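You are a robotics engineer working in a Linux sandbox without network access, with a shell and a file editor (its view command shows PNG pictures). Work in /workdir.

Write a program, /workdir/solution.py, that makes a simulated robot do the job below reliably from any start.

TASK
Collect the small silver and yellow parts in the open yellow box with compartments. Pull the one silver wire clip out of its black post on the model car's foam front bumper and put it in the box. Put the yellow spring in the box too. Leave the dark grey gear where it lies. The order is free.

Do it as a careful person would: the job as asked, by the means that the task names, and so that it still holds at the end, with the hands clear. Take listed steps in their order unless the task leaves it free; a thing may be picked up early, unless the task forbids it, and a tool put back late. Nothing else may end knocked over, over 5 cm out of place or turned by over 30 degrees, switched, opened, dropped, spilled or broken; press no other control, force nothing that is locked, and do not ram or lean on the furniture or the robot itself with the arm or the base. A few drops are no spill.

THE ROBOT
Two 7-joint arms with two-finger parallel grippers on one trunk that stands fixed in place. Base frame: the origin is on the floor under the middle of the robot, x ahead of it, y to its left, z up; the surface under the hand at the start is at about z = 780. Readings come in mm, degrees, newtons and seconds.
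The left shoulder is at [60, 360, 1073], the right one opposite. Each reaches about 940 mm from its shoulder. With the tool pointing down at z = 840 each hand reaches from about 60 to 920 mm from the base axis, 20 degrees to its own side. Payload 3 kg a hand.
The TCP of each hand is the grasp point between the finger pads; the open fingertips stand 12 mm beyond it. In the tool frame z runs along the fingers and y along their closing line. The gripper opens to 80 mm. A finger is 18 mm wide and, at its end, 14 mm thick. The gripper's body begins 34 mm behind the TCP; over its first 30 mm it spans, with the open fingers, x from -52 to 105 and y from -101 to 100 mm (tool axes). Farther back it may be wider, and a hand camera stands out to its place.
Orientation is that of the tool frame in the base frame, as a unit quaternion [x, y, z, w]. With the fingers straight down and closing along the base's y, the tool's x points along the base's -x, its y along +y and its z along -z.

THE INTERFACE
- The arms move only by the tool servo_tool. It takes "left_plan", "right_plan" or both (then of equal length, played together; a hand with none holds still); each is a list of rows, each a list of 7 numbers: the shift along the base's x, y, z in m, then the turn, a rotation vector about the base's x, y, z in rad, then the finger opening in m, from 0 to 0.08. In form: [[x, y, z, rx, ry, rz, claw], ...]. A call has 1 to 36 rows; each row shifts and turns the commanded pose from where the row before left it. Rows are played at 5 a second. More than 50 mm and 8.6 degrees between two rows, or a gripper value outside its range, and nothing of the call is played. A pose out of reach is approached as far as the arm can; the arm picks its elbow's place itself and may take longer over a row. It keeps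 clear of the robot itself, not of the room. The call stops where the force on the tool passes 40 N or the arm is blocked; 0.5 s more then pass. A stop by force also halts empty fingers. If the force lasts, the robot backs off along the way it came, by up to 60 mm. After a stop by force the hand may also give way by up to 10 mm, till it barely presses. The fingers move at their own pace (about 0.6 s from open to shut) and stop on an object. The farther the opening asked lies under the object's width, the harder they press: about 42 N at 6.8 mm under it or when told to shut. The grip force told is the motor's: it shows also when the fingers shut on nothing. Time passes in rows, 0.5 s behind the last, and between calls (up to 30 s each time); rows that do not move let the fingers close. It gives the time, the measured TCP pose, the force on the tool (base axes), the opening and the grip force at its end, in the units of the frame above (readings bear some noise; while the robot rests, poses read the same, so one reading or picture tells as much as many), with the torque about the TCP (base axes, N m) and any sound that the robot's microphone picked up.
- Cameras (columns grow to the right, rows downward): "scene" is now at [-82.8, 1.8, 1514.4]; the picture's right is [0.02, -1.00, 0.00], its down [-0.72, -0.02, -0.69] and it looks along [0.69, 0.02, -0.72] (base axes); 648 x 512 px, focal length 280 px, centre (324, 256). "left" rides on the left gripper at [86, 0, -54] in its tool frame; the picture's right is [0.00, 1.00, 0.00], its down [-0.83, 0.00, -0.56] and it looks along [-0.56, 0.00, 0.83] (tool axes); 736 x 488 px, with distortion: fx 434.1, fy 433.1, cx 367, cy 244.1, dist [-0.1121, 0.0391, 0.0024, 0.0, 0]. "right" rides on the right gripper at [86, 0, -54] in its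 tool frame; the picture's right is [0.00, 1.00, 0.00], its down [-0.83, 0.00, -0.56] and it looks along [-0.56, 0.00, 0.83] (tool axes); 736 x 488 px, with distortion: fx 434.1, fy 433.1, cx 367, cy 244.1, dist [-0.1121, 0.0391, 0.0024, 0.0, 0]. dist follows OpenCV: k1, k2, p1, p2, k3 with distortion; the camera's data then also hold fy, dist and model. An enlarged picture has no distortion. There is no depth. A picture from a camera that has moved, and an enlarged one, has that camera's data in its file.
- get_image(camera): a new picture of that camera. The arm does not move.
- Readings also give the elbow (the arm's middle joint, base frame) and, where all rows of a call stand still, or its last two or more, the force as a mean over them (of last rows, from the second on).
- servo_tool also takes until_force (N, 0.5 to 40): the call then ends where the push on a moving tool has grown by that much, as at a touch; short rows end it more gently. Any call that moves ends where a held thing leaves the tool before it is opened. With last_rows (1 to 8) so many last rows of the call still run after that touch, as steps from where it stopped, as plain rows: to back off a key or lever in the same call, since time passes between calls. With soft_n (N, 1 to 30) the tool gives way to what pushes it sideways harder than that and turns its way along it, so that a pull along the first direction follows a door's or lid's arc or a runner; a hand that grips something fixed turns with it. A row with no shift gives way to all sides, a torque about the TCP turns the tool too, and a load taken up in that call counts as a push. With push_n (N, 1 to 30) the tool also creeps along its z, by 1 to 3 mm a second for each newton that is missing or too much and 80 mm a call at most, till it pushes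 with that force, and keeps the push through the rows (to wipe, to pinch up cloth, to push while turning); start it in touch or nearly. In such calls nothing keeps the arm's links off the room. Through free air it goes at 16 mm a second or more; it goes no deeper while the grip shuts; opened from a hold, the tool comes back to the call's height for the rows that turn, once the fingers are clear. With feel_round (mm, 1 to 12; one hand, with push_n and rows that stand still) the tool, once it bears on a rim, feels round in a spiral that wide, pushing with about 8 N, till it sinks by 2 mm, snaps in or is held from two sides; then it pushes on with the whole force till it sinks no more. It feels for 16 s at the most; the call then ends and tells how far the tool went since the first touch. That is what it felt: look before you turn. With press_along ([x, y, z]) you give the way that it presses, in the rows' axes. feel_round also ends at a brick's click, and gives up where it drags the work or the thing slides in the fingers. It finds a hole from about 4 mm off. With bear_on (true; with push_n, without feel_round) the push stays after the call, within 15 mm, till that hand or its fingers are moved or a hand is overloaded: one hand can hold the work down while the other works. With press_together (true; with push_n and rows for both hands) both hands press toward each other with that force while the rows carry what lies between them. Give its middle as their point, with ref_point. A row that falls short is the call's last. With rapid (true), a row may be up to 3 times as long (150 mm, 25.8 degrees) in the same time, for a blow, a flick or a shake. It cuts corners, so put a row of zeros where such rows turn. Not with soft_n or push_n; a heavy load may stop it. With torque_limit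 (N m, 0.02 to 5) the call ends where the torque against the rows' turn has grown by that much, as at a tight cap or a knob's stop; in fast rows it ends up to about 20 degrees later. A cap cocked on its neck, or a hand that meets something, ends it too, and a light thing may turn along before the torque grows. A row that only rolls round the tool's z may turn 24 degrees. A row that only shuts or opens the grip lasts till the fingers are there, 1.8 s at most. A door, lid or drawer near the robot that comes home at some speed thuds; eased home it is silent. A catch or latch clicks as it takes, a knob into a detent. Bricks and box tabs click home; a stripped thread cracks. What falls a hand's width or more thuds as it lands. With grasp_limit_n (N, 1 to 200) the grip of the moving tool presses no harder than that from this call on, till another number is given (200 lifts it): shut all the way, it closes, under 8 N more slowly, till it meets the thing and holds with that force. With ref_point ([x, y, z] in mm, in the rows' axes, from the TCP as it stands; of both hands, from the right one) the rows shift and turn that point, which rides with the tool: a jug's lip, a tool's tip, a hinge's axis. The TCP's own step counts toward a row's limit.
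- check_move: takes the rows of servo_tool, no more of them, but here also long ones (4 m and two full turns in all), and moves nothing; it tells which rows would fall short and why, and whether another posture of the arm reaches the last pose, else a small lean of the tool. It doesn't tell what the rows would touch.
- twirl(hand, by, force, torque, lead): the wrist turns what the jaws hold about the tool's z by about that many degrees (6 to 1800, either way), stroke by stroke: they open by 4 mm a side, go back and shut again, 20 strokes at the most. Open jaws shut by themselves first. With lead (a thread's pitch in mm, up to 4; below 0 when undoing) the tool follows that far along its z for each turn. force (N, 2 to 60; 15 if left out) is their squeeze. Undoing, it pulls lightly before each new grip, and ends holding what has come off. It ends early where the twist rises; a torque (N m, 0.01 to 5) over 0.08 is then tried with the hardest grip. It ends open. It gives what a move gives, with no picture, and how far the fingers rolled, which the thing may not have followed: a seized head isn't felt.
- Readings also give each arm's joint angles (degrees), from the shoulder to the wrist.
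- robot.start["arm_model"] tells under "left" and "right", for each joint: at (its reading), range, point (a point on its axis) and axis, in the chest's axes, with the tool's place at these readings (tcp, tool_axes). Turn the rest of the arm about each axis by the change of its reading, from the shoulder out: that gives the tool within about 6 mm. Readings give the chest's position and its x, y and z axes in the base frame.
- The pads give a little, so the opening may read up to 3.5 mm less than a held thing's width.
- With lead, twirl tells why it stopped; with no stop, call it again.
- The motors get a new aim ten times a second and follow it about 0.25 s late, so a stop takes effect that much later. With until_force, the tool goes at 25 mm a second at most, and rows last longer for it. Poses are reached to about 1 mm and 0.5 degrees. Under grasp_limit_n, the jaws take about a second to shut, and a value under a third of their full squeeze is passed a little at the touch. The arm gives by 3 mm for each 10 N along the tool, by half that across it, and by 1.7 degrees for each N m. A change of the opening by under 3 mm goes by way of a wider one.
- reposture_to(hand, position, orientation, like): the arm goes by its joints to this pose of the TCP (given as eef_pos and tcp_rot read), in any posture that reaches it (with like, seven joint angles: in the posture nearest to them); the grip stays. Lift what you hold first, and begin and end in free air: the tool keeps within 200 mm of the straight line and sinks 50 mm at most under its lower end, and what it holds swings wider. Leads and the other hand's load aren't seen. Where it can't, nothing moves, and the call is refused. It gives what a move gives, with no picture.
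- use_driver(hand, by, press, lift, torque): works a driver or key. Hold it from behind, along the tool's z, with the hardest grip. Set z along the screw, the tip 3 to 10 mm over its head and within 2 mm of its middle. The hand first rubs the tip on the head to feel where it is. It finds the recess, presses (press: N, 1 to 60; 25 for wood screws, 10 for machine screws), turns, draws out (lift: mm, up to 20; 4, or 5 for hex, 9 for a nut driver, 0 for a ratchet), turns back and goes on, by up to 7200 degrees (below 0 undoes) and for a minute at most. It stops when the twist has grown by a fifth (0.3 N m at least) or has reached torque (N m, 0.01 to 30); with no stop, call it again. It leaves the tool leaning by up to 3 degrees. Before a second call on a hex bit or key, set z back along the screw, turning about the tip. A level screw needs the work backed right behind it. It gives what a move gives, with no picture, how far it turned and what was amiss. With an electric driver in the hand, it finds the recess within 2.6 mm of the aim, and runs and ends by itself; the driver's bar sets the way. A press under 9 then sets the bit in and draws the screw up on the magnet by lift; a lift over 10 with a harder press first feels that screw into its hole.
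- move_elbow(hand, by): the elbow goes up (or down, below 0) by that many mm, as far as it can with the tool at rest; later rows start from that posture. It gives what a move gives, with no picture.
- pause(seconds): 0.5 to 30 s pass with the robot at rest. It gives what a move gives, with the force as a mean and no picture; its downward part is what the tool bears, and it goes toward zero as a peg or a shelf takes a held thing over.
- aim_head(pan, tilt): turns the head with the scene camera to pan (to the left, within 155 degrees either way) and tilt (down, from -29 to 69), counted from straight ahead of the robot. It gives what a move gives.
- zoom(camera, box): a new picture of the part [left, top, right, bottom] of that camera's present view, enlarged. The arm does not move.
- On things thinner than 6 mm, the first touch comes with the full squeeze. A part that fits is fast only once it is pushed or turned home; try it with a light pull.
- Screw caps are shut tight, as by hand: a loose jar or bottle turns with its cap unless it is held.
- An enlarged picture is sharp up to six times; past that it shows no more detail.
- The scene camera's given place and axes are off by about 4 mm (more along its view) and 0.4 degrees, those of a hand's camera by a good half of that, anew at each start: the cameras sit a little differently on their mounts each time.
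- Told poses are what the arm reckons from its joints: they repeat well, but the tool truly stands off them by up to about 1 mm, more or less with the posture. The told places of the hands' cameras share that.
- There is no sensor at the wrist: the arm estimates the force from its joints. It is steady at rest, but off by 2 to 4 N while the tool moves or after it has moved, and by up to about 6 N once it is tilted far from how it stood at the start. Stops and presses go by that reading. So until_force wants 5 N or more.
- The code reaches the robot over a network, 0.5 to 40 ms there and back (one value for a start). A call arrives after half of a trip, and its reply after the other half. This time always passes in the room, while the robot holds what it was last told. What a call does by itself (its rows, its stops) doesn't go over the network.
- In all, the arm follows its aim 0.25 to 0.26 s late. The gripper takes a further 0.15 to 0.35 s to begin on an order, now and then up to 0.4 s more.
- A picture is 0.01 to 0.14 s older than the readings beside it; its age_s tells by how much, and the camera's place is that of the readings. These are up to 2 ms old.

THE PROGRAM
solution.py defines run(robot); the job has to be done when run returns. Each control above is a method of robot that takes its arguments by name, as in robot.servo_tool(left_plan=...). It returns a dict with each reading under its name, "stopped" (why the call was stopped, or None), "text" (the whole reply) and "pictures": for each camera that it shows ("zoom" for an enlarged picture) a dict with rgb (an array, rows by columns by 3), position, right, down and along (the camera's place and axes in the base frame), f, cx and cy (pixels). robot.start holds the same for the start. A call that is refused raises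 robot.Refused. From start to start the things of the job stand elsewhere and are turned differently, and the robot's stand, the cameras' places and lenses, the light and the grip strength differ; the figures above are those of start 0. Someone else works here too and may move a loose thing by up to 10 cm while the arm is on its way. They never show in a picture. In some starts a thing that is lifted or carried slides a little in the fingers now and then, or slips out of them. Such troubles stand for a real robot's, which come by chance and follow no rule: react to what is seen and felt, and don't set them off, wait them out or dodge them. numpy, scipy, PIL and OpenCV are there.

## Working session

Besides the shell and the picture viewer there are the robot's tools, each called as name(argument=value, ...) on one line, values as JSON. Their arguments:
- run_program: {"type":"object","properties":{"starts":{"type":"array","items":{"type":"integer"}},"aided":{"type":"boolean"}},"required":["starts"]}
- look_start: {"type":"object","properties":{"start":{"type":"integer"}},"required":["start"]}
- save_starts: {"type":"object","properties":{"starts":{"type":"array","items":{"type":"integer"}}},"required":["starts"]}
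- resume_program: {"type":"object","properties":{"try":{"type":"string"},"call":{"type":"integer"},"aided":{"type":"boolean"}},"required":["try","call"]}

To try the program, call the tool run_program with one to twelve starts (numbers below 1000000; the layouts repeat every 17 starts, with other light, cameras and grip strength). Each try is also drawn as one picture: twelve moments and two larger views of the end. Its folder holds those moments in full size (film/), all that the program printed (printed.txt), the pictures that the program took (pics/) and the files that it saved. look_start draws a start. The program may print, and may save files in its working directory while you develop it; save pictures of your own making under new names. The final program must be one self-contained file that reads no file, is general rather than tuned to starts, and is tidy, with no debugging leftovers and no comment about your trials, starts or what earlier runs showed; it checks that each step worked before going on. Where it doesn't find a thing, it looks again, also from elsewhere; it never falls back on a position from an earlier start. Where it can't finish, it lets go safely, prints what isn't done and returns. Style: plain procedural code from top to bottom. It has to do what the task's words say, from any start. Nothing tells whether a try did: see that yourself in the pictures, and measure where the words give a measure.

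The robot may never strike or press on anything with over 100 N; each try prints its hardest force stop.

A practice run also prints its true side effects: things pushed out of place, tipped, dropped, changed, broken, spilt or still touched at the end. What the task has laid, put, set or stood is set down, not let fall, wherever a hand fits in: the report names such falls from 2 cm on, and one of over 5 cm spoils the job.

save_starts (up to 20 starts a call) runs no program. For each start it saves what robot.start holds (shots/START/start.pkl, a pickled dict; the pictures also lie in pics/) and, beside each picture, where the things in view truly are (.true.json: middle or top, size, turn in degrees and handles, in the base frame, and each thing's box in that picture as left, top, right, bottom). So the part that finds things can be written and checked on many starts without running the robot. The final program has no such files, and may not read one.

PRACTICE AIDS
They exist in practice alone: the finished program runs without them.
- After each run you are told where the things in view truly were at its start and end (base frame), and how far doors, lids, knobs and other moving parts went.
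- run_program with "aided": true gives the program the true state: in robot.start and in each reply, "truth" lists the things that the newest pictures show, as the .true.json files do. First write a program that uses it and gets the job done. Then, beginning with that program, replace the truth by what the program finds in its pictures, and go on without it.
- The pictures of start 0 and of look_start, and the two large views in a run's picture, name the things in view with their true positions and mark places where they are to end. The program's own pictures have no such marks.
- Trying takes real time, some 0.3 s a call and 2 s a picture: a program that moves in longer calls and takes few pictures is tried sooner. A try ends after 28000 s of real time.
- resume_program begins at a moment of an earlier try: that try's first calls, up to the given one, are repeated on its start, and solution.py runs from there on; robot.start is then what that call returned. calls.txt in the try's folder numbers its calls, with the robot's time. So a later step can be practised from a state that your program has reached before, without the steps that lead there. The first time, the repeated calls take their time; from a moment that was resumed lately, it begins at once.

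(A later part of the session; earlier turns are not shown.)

View /workdir/v/a.png

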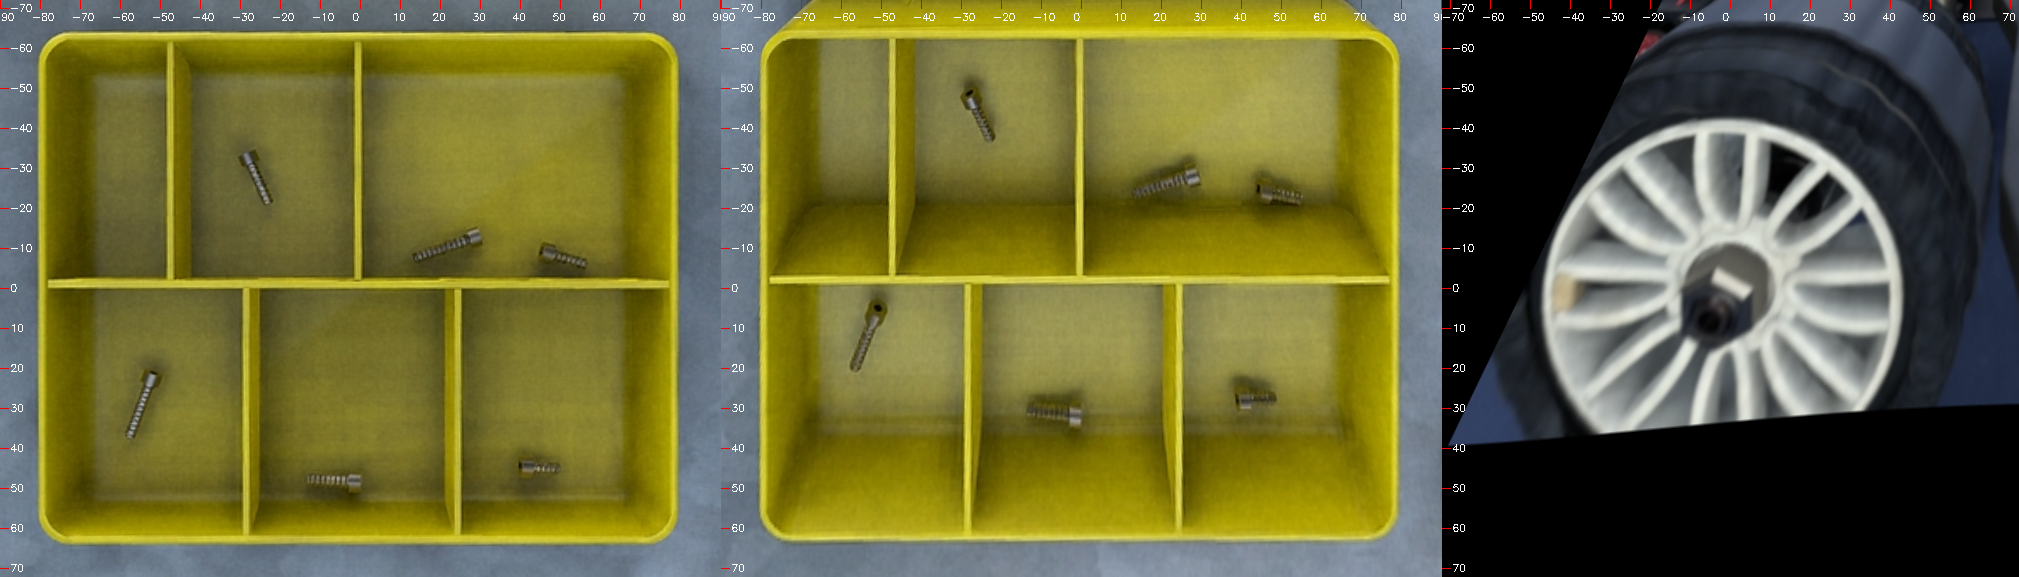

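```bash
cd /workdir; mkdir -p src; cat > src/p1_head.py <<'EOF'
"""Put the body clip of the model car and the yellow spring into the parts box.

Lengths are in mm and angles in degrees, in the base frame unless a comment says otherwise.
"""
import cv2
import numpy as np
from scipy import ndimage, optimize
from scipy.spatial.transform import Rotation

BENCH = 780.0
UP = np.array([0.0, 0.0, 1.0])
SIDE = {"left": 1, "right": -1}
SHOULDER = {"left": np.array([60.0, 360.0, 1073.0]), "right": np.array([60.0, -360.0, 1073.0])}
FINGERTIP = 12.0                        # beyond the TCP

# The car, in its own axes: x across it away from the robot, y to its front.
WHEEL_HEIGHT = BENCH + 100.0            # hub of a car that is on its stand
WHEELBASE = 330.0
LOOP_FROM_HUB = np.array([76.5, 83.0, 32.5])

state = {}
EOF
cat > src/p2_motion.py <<'EOF'


# ---------------------------------------------------------------- moving

def turned(yaw):
    return Rotation.from_euler("z", yaw, degrees=True)


def tool(yaw, pitch=0.0):
    """Fingers down, their tips leaning ahead by pitch, and the whole turned by yaw."""
    return turned(yaw) * Rotation.from_euler("y", 180.0 - pitch, degrees=True)


def tool_pose(hand):
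    now = state["now"]
    return np.array(now[hand + "_eef_pos"], float), Rotation.from_quat(now[hand + "_tcp_rot"])


def tool_angles(hand):
    """The present yaw, counted on from the last one asked for, and the pitch."""
    rotation = tool_pose(hand)[1]
    across = rotation.apply([0, 1, 0])
    yaw = np.degrees(np.arctan2(-across[0], across[1]))
    yaw += 360 * np.round((state["yaw"][hand] - yaw) / 360)
    fingers = (turned(-yaw) * rotation).apply([0, 0, 1])
    return yaw, np.degrees(np.arctan2(fingers[0], -fingers[2]))


def bearing(hand, point):
    """The direction from the shoulder to a point: the yaw at which the wrist is least twisted."""
    way = np.asarray(point[:2]) - SHOULDER[hand][:2]
    return np.degrees(np.arctan2(way[1], way[0]))


def plan_rows(hand, goals, step, eased):
    """Rows that lead the tool through goals, each a (position, yaw, pitch)."""
    position, rotation = tool_pose(hand)
    before = np.r_[position, tool_angles(hand)]
    rows = []
    for goal in goals:
        after = np.r_[goal[0], goal[1], goal[2]]
        change = after - before
        count = max(np.linalg.norm(change[:3]) / step, np.linalg.norm(change[3:]) / 7.5)
        shares = np.linspace(0, 1, int(count * (1.5 if eased else 1)) + 2)[1:]
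        for share in shares * shares * (3 - 2 * shares) if eased else shares:
            at = before + share * change
            aim = tool(at[3], at[4])
            turn = (aim * rotation.inv()).as_rotvec()
            rows.append([*((at[:3] - position) / 1000), *turn, state["opening"][hand] / 1000])
            position, rotation = at[:3], aim
        before = after
    return [[float(value) for value in row] for row in rows]


def in_reach(hand, *goals):
    rows = plan_rows(hand, goals, 80.0, False)[:36]
    try:
        return "fall short" not in state["robot"].check_move(**{hand + "_plan": rows})["text"]
    except state["robot"].Refused:
        return False


def move(hand, position, yaw, pitch=0.0, step=45.0, **options):
    """Go straight to a pose, by at most step a row. Tells whether the tool got there."""
    rows = plan_rows(hand, [(position, yaw, pitch)], step, "until_force" not in options)
    for first in range(0, len(rows), 36):
        state["now"] = state["robot"].servo_tool(**{hand + "_plan": rows[first:first + 36]}, **options)
        state["yaw"][hand] += np.degrees(sum(row[5] for row in rows[first:first + 36]))
        if state["now"]["stopped"]:
            print(f"The {hand} hand was stopped: {state['now']['stopped']}")
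            break
    state["yaw"][hand] = tool_angles(hand)[0]
    return not state["now"]["stopped"] and np.linalg.norm(tool_pose(hand)[0] - position) < 4


def shift(hand, by, step=45.0, **options):
    return move(hand, tool_pose(hand)[0] + by, *tool_angles(hand), step, **options)


def set_fingers(hand, opening, **options):
    state["opening"][hand] = opening
    rows = [[0, 0, 0, 0, 0, 0, opening / 1000]] * 5
    state["now"] = state["robot"].servo_tool(**{hand + "_plan": rows}, **options)


def park(hand):
    """Lift the hand clear of the work and take it out to its own side."""
    position = tool_pose(hand)[0]
    if position[2] < BENCH + 220:
        shift(hand, UP * (BENCH + 220 - position[2]))
    move(hand, np.array([380.0, 560.0 * SIDE[hand], BENCH + 300]), 0.0)
EOF
cat > src/p3_camera.py <<'EOF'


# ---------------------------------------------------------------- cameras

def project(camera, points):
    offset = np.asarray(points, float) - camera["position"]
    depth = np.maximum(offset @ camera["along"], 1.0)
    x, y = offset @ camera["right"] / depth, offset @ camera["down"] / depth
    if "dist" in camera:
        k1, k2, p1, p2, k3 = camera["dist"]
        r = x * x + y * y
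        gain = 1 + r * (k1 + r * (k2 + r * k3))
        x, y = (x * gain + 2 * p1 * x * y + p2 * (r + 2 * x * x),
                y * gain + 2 * p2 * x * y + p1 * (r + 2 * y * y))
    return np.stack([camera["cx"] + camera["f"] * x, camera["cy"] + camera.get("fy", camera["f"]) * y], -1)


def on_level(picture, pixels, height):
    """Where the rays of an enlarged picture's pixels meet a level plane."""
    pixels = np.asarray(pixels, float)
    rays = (picture["along"] + (pixels[..., :1] - picture["cx"]) / picture["f"] * picture["right"]
            + (pixels[..., 1:] - picture["cy"]) / picture["f"] * picture["down"])
    return picture["position"] + rays * (height - picture["position"][2]) / np.minimum(rays[..., 2:], -0.01)


def pixels_per_mm(picture, point):
    return picture["f"] / max((np.asarray(point) - picture["position"]) @ picture["along"], 1.0)


def sample(image, pixels, outside=0.0):
    return ndimage.map_coordinates(image, [pixels[..., 1], pixels[..., 0]], order=1, cval=outside)


def log_brightness(picture, blur):
    return np.log(cv2.GaussianBlur(picture["rgb"].astype(np.float32).mean(2), (0, 0), blur) + 10)


def grid_search(score, start, stages):
    """Maximise a score of many candidates at once, over ever finer grids of (reach, step)."""
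    best = np.asarray(start, float)
    for reach, step in stages:
        axes = [np.arange(-r, r + step / 2, step) for r in np.broadcast_to(reach, best.shape)]
        candidates = best + np.stack(np.meshgrid(*axes, indexing="ij"), -1).reshape(-1, len(best))
        scores = np.concatenate([score(part) for part in np.array_split(candidates, len(candidates) // 8000 + 1)])
        best = candidates[scores.argmax()]
    return best, scores.max()


def moved_camera(camera, rotation, offset):
    axes = {name: rotation.apply(camera[name]) for name in ("right", "down", "along")}
    return {**camera, **axes, "position": rotation.apply(camera["position"]) + offset}


def calibrate(hand, picture):
    """Find how a hand's camera truly sits, from the edges between the black pads and the white fingers."""
    position, rotation = tool_pose(hand)
    mount = moved_camera(picture, rotation.inv(), -rotation.inv().apply(position))
    half = state["now"][hand + "_width"] / 2
    edges = []                          # a point on an edge and a step to its white side, in tool axes
    for side in (-1, 1):
        edges += [((8.8, side * (half + 9.55), z), (0, side * 0.3, 0)) for z in np.linspace(-5.1, 8, 14)]
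        edges += [((8.8, side * (half + y), -5.7), (0, 0, -0.3)) for y in np.linspace(8.65, 9.25, 4)]
        edges += [((x, side * (half + 8.35), -5.7), (0, side * 0.3, 0)) for x in np.linspace(7.8, -6, 14)]
    points, steps = np.array(edges).transpose(1, 0, 2)
    light = log_brightness(picture, 0.7)

    def contrast(errors):
        at = points - errors[:, None]
        return (sample(light, project(mount, at + steps), 4) - sample(light, project(mount, at - steps), 4)).mean(1)

    error, score = grid_search(contrast, np.zeros(3), [((8, 6, 9), 0.5), (1.0, 0.1)])
    state["mount"][hand] = mount
    state["mount_error"][hand] = error if score > 0.3 else np.zeros(3)
    return score > 0.3


def corners(centre, half):
    signs = np.array([[x, y, z] for x in (-1, 1) for y in (-1, 1) for z in (-1, 1)])
    return np.asarray(centre) + signs * np.asarray(half)


def look(name, points):
    """An enlarged picture that takes in the points, as far as the camera sees them."""
    if name == "scene":
        camera, error = state["scene"], np.zeros(3)
    else:
        position, rotation = tool_pose(name)
        error = rotation.apply(state["mount_error"][name])
        camera = moved_camera(state["mount"][name], rotation, position + error)
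    whole = np.array(camera["rgb"].shape[1::-1])
    pixels = np.clip(project(camera, points), 0, whole)
    size = whole * np.clip((np.ptp(pixels, axis=0) / whole).max(), 1 / 6, 1)
    corner = np.clip((pixels.min(0) + pixels.max(0) - size) / 2, 0, whole - size)
    box = [int(value) for value in (*corner, *(corner + size))]
    picture = state["robot"].zoom(camera=name, box=box)["pictures"]["zoom"]
    return {**picture, "position": picture["position"] + error}


def view_position(hand, target, yaw, pitch, distance, slant):
    """Where the TCP stands for its camera to see a target from a distance, slant degrees off plumb."""
    ray = tool(yaw, slant).apply([0, 0, 1])
    return np.asarray(target) - distance * ray - tool(yaw, pitch).apply(state["mount"][hand]["position"])


def aim_head(pan, tilt):
    state["now"] = state["robot"].aim_head(pan=pan, tilt=tilt)
    state["scene"] = state["robot"].get_image(camera="scene")["pictures"]["scene"]


def get_ready(robot):
    state.update(robot=robot, now=robot.start, mount={}, mount_error={}, yaw={}, opening={})
    for hand in SIDE:
        state["yaw"][hand], state["opening"][hand] = 0.0, 80.0
        calibrated = calibrate(hand, robot.start["pictures"][hand])
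        park(hand)
        if not calibrated:
            calibrate(hand, robot.get_image(camera=hand)["pictures"][hand])
    aim_head(0, 48)
EOF
cat > exp5.py <<'EOF'

import pickle
def run(robot):
    get_ready(robot)
    D={'err':state['mount_error']}
    def T():
        return {t['name']:t for t in state['truth']}
    T0={t['name']:t for t in robot.start['truth']}
    D['T']=T0
    D['scene']=look('scene',corners([560,0,820],[300,480,40]))
    clip=np.array(T0['body clip']['centre']);loop=clip+[-9.5,0,0.5];hub=loop-LOOP_FROM_HUB
    h='left'
    print(move(h,view_position(h,hub+[0,30,0],0,12,300,50),0,12),tool_pose(h)[0])
    D['wheel']=look(h,corners(hub,[30,90,80]))
    set_fingers(h,24)
    g=loop-tool(0,12).apply([-4.5,0,6.5]);z=tool(0,12).apply([0,0,1])
    for n,p in (('clipA',view_position(h,loop,0,12,175,30)+[0,60,0]),('clipB',g-z*85),('clipC',g-z*32)):
        print(n,move(h,p,0,12),tool_pose(h)[0]-loop)
        D[n]=look(h,corners(loop+[4,0,0],14))
    move(h,g-z*100,0,12)
    box=np.array(T0['parts tray']['centre'])
    yaw=bearing(h,box)
    p=view_position(h,box,yaw,-25,250,5)
    print('reach',in_reach(h,(p,yaw,-25)),p)
    move(h,p,yaw,-25)
    D['box']=look(h,corners(box,[105,105,16]))
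    D['boxT']=robot.get_image(camera=h)['truth']
    move(h,np.r_[box[:2]+[20,20],900],yaw,0)
    D['box2']=look(h,corners(box,[105,105,16]))
    park(h)
    h='right';sp=np.array(T0['shock spring']['centre']);yaw=bearing(h,sp)
    set_fingers(h,50)
    move(h,np.r_[sp[:2],930],yaw)
    D['spring']=look(h,corners(sp,60))
    move(h,np.r_[sp[:2],860],yaw)
    D['spring2']=look(h,corners(sp,35))
    D['springT']=robot.get_image(camera=h)['truth']
    pickle.dump(D,open('data.pkl','wb'))
EOF
cat src/p1_head.py src/p2_motion.py src/p3_camera.py exp5.py > solution.py
```

```text
(no output)
```

run_program(starts=[1,4,9], aided=true)

```text
start 1: the program ran to its end; ended at 37 s after 29 calls; force stops 0; side effects: none; picture: runs/007_start1/film.png
truly, at the start (base frame, mm): front left body pad middle [840.0, 87.0, 922.0], turned to -0.0 degrees (shut -12.0, open 12.0); body clip middle [836.0, 87.0, 912.0], turned -90.0 degrees; parts tray middle [479.0, 201.0, 795.0], turned 88.0 degrees; shock spring middle [570.0, -210.0, 802.0], turned -90.0 degrees; rear left body pad middle [800.0, -384.0, 955.0], turned to -0.0 degrees (shut -12.0, open 12.0); rear left wheel nut middle [750.0, -326.0, 880.0], turned -90.0 degrees; rear left wheel hub middle [762.0, -326.0, 880.0], turned to 0.0 degrees (shut 0.0, open 360.0); rear left wheel middle [772.0, -326.0, 880.0], turned -90.0 degrees; rear left tyre warmer middle [772.0, -326.0, 879.0], turned -90.0 degrees; black battery plug middle [839.0, -154.0, 888.0], turned -90.0 degrees; left battery strap middle [854.0, -215.0, 881.0], turned to -0.0 degrees (shut 0.0, open 100.0); black battery lead middle [886.0, -131.0, 923.0]; battery pack middle [854.0, -220.0, 867.0], turned -90.0 degrees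; socket screw middle [491.0, 225.0, 786.0], turned -111.0 degrees; socket screw middle [507.0, 172.0, 786.0], turned 154.0 degrees; socket screw middle [489.0, 257.0, 786.0], turned 103.0 degrees
truly, at the end (base frame, mm): parts tray middle [479.0, 201.0, 795.0], turned 88.0 degrees; shock spring middle [570.0, -210.0, 802.0], turned -90.0 degrees; pinion gear middle [510.0, -310.0, 787.0], turned -90.0 degrees; piece of grit middle [722.0, -308.0, 784.0], turned -112.0 degrees; leaf crumb middle [771.0, -337.0, 784.0], turned -112.0 degrees; motor fan rotor middle [829.0, -100.0, 876.0], turned to 0.0 degrees (shut 0.0, open 360.0); battery pack middle [854.0, -220.0, 867.0], turned -90.0 degrees; left battery strap middle [854.0, -215.0, 881.0], turned to -0.0 degrees (shut 0.0, open 100.0); front left wheel middle [772.0, 4.0, 880.0], turned -90.0 degrees; pit mat middle [851.0, -170.0, 781.0], turned -90.0 degrees; front left tyre warmer middle [772.0, 4.0, 879.0], turned -90.0 degrees; car stand middle [892.0, -165.0, 818.0], turned -90.0 degrees; black battery lead middle [886.0, -131.0, 923.0]; model race car middle [897.0, -146.0, 949.0], turned -90.0 degrees; front left warmer lead middle [891.0, -68.0, 787.0]; battery pack middle [934.0, -220.0, 867.0], turned -90.0 degrees
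truly, parts that move: front left body pad turns from -12 (shut) to 12 (open) degrees: -0 at the start, -0 to -0 on the way, -0 at the end; rear left body pad turns from -12 (shut) to 12 (open) degrees: -0 at the start, -0 to -0 on the way, -0 at the end; rear left wheel hub turns from 0 (shut) to 360 (open) degrees: 0 at the start, 0 to 0 on the way, 0 at the end; left battery strap turns from 0 (shut) to 100 (open) degrees: -0 at the start, -0 to -0 on the way, -0 at the end; motor fan rotor turns from 0 (shut) to 360 (open) degrees: 0 at the start, 0 to 0 on the way, 0 at the end; front left wheel hub turns from 0 (shut) to 360 (open) degrees: -0 at the start, -0 to -0 on the way, -0 at the end; front left steering knuckle turns from -18 (shut) to 18 (open) degrees: 0 at the start, 0 to 0 on the way, 0 at the end; middle body pad turns from -4 (shut) to 44 (open) degrees: -0 at the start, -0 to -0 on the way, -0 at the end
True [ 615.5   34.5 1037.6]
clipA True [  8.2  61.2 116.5]
clipB True [-22.8  -0.7  88.3]
clipC True [-12.9  -0.3  36.6]
reach True [510.43693123 189.46921118 958.14092439]

start 4: the program ran to its end; ended at 40 s after 29 calls; force stops 0; side effects: none; picture: runs/007_start4/film.png
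truly, at the start (base frame, mm): front left body pad middle [790.0, 187.0, 922.0], turned to -0.0 degrees (shut -12.0, open 12.0); body clip middle [786.0, 187.0, 912.0], turned -90.0 degrees; parts tray middle [344.0, -124.0, 795.0], turned -2.0 degrees; shock spring middle [520.0, -110.0, 802.0], turned -90.0 degrees; rear left body pad middle [750.0, -284.0, 955.0], turned to -0.0 degrees (shut -12.0, open 12.0); rear left wheel nut middle [700.0, -226.0, 880.0], turned -90.0 degrees; rear left wheel hub middle [712.0, -226.0, 880.0], turned to 0.0 degrees (shut 0.0, open 360.0); rear left wheel middle [722.0, -226.0, 880.0], turned -90.0 degrees; rear left tyre warmer middle [721.0, -226.0, 879.0], turned -90.0 degrees; left battery strap middle [803.0, -115.0, 881.0], turned to -0.0 degrees (shut 0.0, open 100.0); battery pack middle [803.0, -120.0, 867.0], turned -90.0 degrees; black battery plug middle [788.0, -54.0, 888.0], turned -90.0 degrees; front left wheel nut middle [700.0, 104.0, 880.0], turned -90.0 degrees; black battery lead middle [836.0, -31.0, 923.0]; front left wheel hub middle [712.0, 104.0, 880.0], turned to -0.0 degrees (shut 0.0, open 360.0); front left wheel middle [722.0, 104.0, 880.0], turned -90.0 degrees
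truly, at the end (base frame, mm): parts tray middle [344.0, -124.0, 795.0], turned -2.0 degrees; shock spring middle [520.0, -110.0, 802.0], turned -90.0 degrees; pinion gear middle [460.0, -210.0, 787.0], turned -90.0 degrees; socket screw middle [400.0, -134.0, 786.0], turned 14.0 degrees; socket screw middle [395.0, -76.0, 786.0], turned 3.0 degrees; socket screw middle [368.0, -135.0, 786.0], turned 159.0 degrees; piece of grit middle [672.0, -208.0, 784.0], turned -112.0 degrees; socket screw middle [339.0, -71.0, 786.0], turned 180.0 degrees; socket screw middle [316.0, -152.0, 786.0], turned 64.0 degrees; leaf crumb middle [715.0, -196.0, 784.0], turned -112.0 degrees; rear left tyre warmer middle [721.0, -226.0, 879.0], turned -90.0 degrees; socket screw middle [286.0, -89.0, 786.0], turned 109.0 degrees; leaf crumb middle [721.0, -237.0, 784.0], turned -112.0 degrees; motor fan rotor middle [779.0, 0.0, 876.0], turned to 0.0 degrees (shut 0.0, open 360.0); battery pack middle [803.0, -120.0, 867.0], turned -90.0 degrees; left battery strap middle [803.0, -115.0, 881.0], turned to -0.0 degrees (shut 0.0, open 100.0)
truly, parts that move: front left body pad turns from -12 (shut) to 12 (open) degrees: -0 at the start, -0 to -0 on the way, -0 at the end; rear left body pad turns from -12 (shut) to 12 (open) degrees: -0 at the start, -0 to -0 on the way, -0 at the end; rear left wheel hub turns from 0 (shut) to 360 (open) degrees: 0 at the start, 0 to 0 on the way, 0 at the end; left battery strap turns from 0 (shut) to 100 (open) degrees: -0 at the start, -0 to -0 on the way, -0 at the end; front left wheel hub turns from 0 (shut) to 360 (open) degrees: -0 at the start, -0 to -0 on the way, -0 at the end; motor fan rotor turns from 0 (shut) to 360 (open) degrees: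 0 at the start, 0 to 0 on the way, 0 at the end; front left steering knuckle turns from -18 (shut) to 18 (open) degrees: 0 at the start, 0 to 0 on the way, 0 at the end; middle body pad turns from -4 (shut) to 44 (open) degrees: -0 at the start, -0 to -0 on the way, -0 at the end
True [ 565.7  132.2 1036.4]
clipA True [  8.1  59.6 115.7]
clipB True [-23.6  -0.4  89.1]
clipC True [-12.3   0.2  37.7]
reach True [ 359.70011641 -152.93008299  958.30362249]

start 9: the program ran to its end; ended at 36 s after 29 calls; force stops 0; side effects: none; picture: runs/007_start9/film.png
truly, at the start (base frame, mm): front left body pad middle [740.0, 187.0, 922.0], turned to -0.0 degrees (shut -12.0, open 12.0); body clip middle [736.0, 187.0, 912.0], turned -90.0 degrees; parts tray middle [389.0, 305.0, 795.0], turned -29.0 degrees; shock spring middle [470.0, -110.0, 802.0], turned -90.0 degrees; socket screw middle [405.0, 284.0, 786.0], turned 132.0 degrees; socket screw middle [457.0, 324.0, 786.0], turned -24.0 degrees; socket screw middle [434.0, 271.0, 786.0], turned -14.0 degrees; socket screw middle [409.0, 355.0, 786.0], turned 153.0 degrees; pinion gear middle [410.0, -210.0, 787.0], turned -90.0 degrees; front left wheel nut middle [650.0, 104.0, 880.0], turned -90.0 degrees; front left wheel hub middle [662.0, 104.0, 880.0], turned to -0.0 degrees (shut 0.0, open 360.0); rear left wheel nut middle [650.0, -226.0, 880.0], turned -90.0 degrees; front left wheel middle [672.0, 104.0, 880.0], turned -90.0 degrees; front left tyre warmer middle [672.0, 104.0, 879.0], turned -90.0 degrees; front left steering knuckle middle [682.0, 104.0, 882.0], turned to 0.0 degrees (shut -18.0, open 18.0); rear left wheel middle [672.0, -226.0, 880.0], turned -90.0 degrees
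truly, at the end (base frame, mm): parts tray middle [389.0, 305.0, 795.0], turned -29.0 degrees; shock spring middle [470.0, -110.0, 802.0], turned -90.0 degrees; pinion gear middle [410.0, -210.0, 787.0], turned -90.0 degrees; piece of grit middle [622.0, -208.0, 784.0], turned -112.0 degrees; leaf crumb middle [665.0, -196.0, 784.0], turned -112.0 degrees; motor fan rotor middle [729.0, 0.0, 876.0], turned to 0.0 degrees (shut 0.0, open 360.0); battery pack middle [754.0, -120.0, 867.0], turned -90.0 degrees; left battery strap middle [754.0, -115.0, 881.0], turned to -0.0 degrees (shut 0.0, open 100.0); front left wheel middle [672.0, 104.0, 880.0], turned -90.0 degrees; pit mat middle [751.0, -70.0, 781.0], turned -90.0 degrees; front left tyre warmer middle [672.0, 104.0, 879.0], turned -90.0 degrees; car stand middle [792.0, -65.0, 818.0], turned -90.0 degrees; black battery lead middle [786.0, -31.0, 923.0]; model race car middle [797.0, -46.0, 949.0], turned -90.0 degrees; socket screw middle [353.0, 362.0, 786.0], turned 82.0 degrees; front left warmer lead middle [791.0, 32.0, 787.0]
truly, parts that move: front left body pad turns from -12 (shut) to 12 (open) degrees: -0 at the start, -0 to -0 on the way, -0 at the end; front left wheel hub turns from 0 (shut) to 360 (open) degrees: -0 at the start, -0 to -0 on the way, -0 at the end; front left steering knuckle turns from -18 (shut) to 18 (open) degrees: 0 at the start, 0 to 0 on the way, 0 at the end; rear left body pad turns from -12 (shut) to 12 (open) degrees: -0 at the start, -0 to -0 on the way, -0 at the end; motor fan rotor turns from 0 (shut) to 360 (open) degrees: 0 at the start, 0 to 0 on the way, 0 at the end; middle body pad turns from -4 (shut) to 44 (open) degrees: -0 at the start, -0 to -0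 on the way, -0 at the end; front right body pad turns from -12 (shut) to 12 (open) degrees: -0 at the start, -0 to -0 on the way, -0 at the end; car power button slides from 0 (shut) to 2 (open) mm: -0 at the start, -0 to -0 on the way, -0 at the end
True [ 514.9  132.7 1037.7]
clipA True [  8.9  60.3 115.7]
clipB True [-24.2  -0.1  88.4]
clipC True [-11.9   0.1  38. ]
reach True [421.63959681 299.13798158 958.3710859 ]
```

```bash
cd /workdir; ls runs/007_start4; cat > dev.py <<'EOF'
import pickle,cv2,numpy as np,glob,json
def data(): return {int(f.split('start')[1].split('/')[0]):pickle.load(open(f,'rb')) for f in sorted(glob.glob('runs/*/data.pkl'))}
def sheet(ims,cols,out,w=490,labels=None):
    h=int(w*488/736); L=[]
    for i,im in enumerate(ims):
        if im.ndim==2: im=np.dstack([im]*3)
        k=min(w/im.shape[1],h/im.shape[0]); im=cv2.resize(np.ascontiguousarray(im),(int(im.shape[1]*k),int(im.shape[0]*k)),interpolation=cv2.INTER_AREA)
        c=np.zeros((h+1,w+1,3),np.uint8); c[:im.shape[0],:im.shape[1]]=im
        if labels: cv2.putText(c,str(labels[i]),(3,14),0,0.5,(255,0,255),1)
        L.append(c)
    while len(L)%cols: L.append(L[0]*0)
    cv2.imwrite(out,np.vstack([np.hstack(L[i:i+cols]) for i in range(0,len(L),cols)])[...,::-1])
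def load(f):
    f=f[:-4] if f.endswith('.png') else f
    d=json.load(open(f+'.json'))
    for k in ('position','right','down','along'): d[k]=np.array(d[k])
    d['rgb']=cv2.imread(f+'.png')[...,::-1].copy(); return d
EOF
python3 -c "
from dev import *
D=data()
K=['scene','wheel','clipA','clipB','clipC','box','box2','spring','spring2']
sheet([D[4][k]['rgb'] for k in K]+[D[9][k]['rgb'] for k in ('scene','clipA','box')],3,'v/a.png',520)
"
```

```text
calls.txt
data.pkl
film
film.png
pics
printed.txt
solution.py
```

View /workdir/v/a.png

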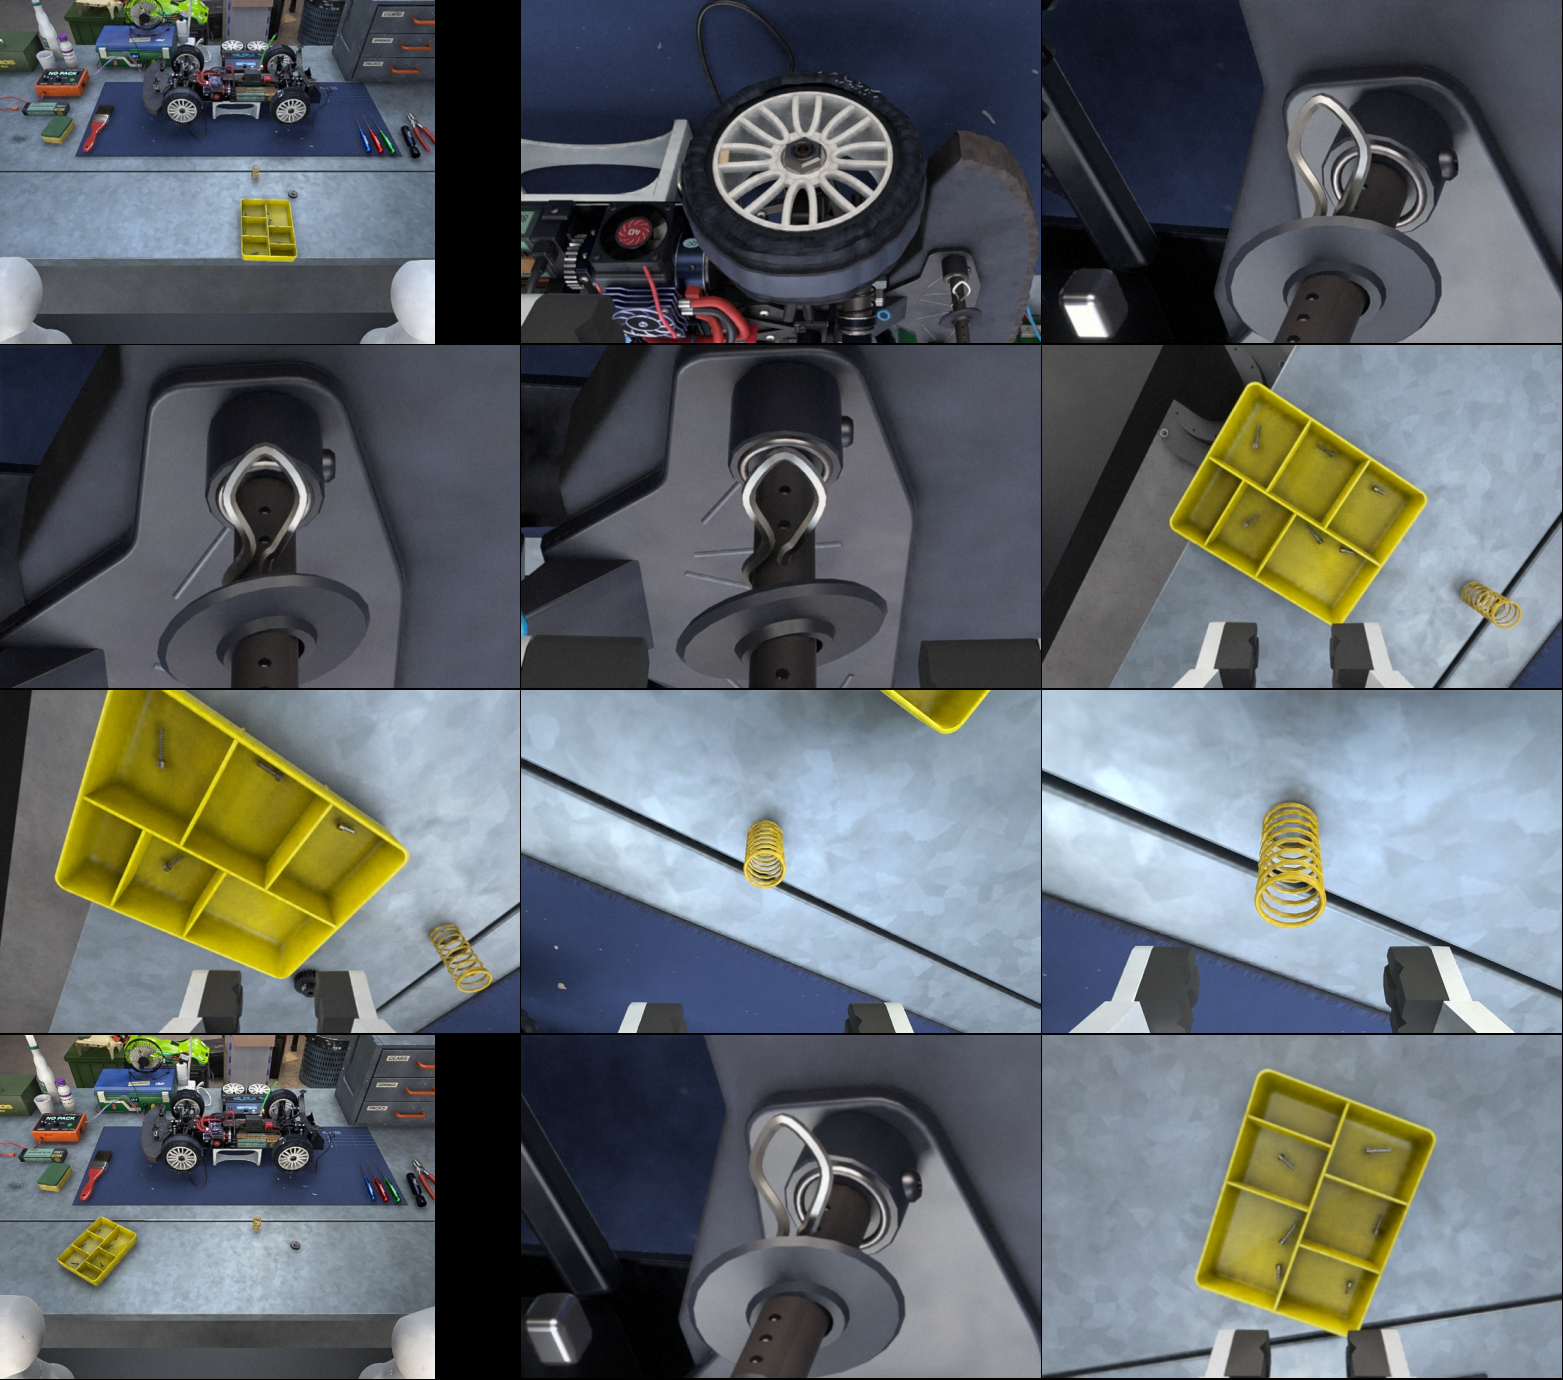

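```bash
cd /workdir; cat src/p1_head.py src/p2_motion.py src/p3_camera.py > m.py; python3 - <<'EOF'
from dev import *
from m import *
D=data()
# half outline of the loop: (x, half width, z) from the widest point
def loop(q):
    xs=np.array([-5.6,-4.2,-2.2,0,2.2,4.0,6.0])+np.r_[q[0],0,0,0,0,0,0]
    hw=np.r_[0,np.array([2.0,3.6,4.3,3.7,2.5])+q[1:6],1.2+q[6]]
    zs=xs*(0.38+q[7]*0.1)
    half=np.c_[xs,hw,zs]; P=np.vstack([half[:0:-1]*[1,-1,1],half])
    t=np.linspace(0,len(P)-1,37); return np.stack([np.interp(t,np.arange(len(P)),P[:,k]) for k in range(3)],1)
def ridge(p,L,P):
    uv=project(p,P); t=np.gradient(uv,axis=0); n=t[:,::-1]*[1,-1]; n/=np.linalg.norm(n,axis=1)[:,None]; n*=pixels_per_mm(p,P[0])
    c=(sample(L,uv-0.35*n)+sample(L,uv)+sample(L,uv+.35*n))/3
    return (c-(sample(L,uv+1.1*n)+sample(L,uv-1.1*n))/2).mean()
V=[];off={}
for s,d in D.items():
    c=np.array(d['T']['body clip']['centre'])+[-9.5,0,.5]
    vs=[(d[k],log_brightness(d[k],2)) for k in('clipA','clipB','clipC')]
    f=lambda o,q=np.zeros(8):sum(ridge(p,L,loop(q)+c+o) for p,L in vs)
    G=np.stack(np.meshgrid(*[np.arange(-2,2.1,.5)]*3),-1).reshape(-1,3); o=G[np.argmax([f(g) for g in G])]
    V.append((c,vs,o)); print(s,o,f(o))
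def tot(x): return -sum(ridge(p,L,loop(x[:8])+c+x[8+3*i:11+3*i]) for i,(c,vs,o) in enumerate(V) for p,L in vs)
r=optimize.minimize(tot,np.r_[np.zeros(8),np.concatenate([v[2] for v in V])],method='Powell',options=dict(xtol=.02,ftol=1e-4),bounds=[(-1.2,1.2)]*8+[(-2.5,2.5)]*9)
print(r.x.round(2),r.fun); print(loop(r.x[:8])[18::3].round(2))
ims=[]
for i,(c,vs,o) in enumerate(V):
    for p,L in vs:
        im=p['rgb'].copy(); uv=project(p,loop(r.x[:8])+c+r.x[8+3*i:11+3*i])
        for u in uv: cv2.circle(im,(int(u[0]),int(u[1])),2,(255,0,0),-1)
        u=uv.mean(0).astype(int); ims.append(im[max(u[1]-110,0):u[1]+130,u[0]-180:u[0]+180])
sheet(ims,3,'v/a.png',360)
EOF
```

```text
1 [-0.5 -1.   0. ] 2.1738849
4 [ 2.   0.  -1.5] 1.5865488
9 [-2.  -0.5  0.5] 1.4024258
[ 0.07 -0.15 -0.27 -0.03  0.34  0.52  0.42 -1.2  -0.99 -0.96 -0.13  0.68
  0.18 -1.11 -2.27 -0.26  0.38] -5.9494715
[[-5.53  0.   -1.44]
 [-4.2   1.85 -1.09]
 [-2.2   3.33 -0.57]
 [ 0.    4.27  0.  ]
 [ 2.2   4.04  0.57]
 [ 4.    3.02  1.04]
 [ 6.    1.62  1.56]]
```

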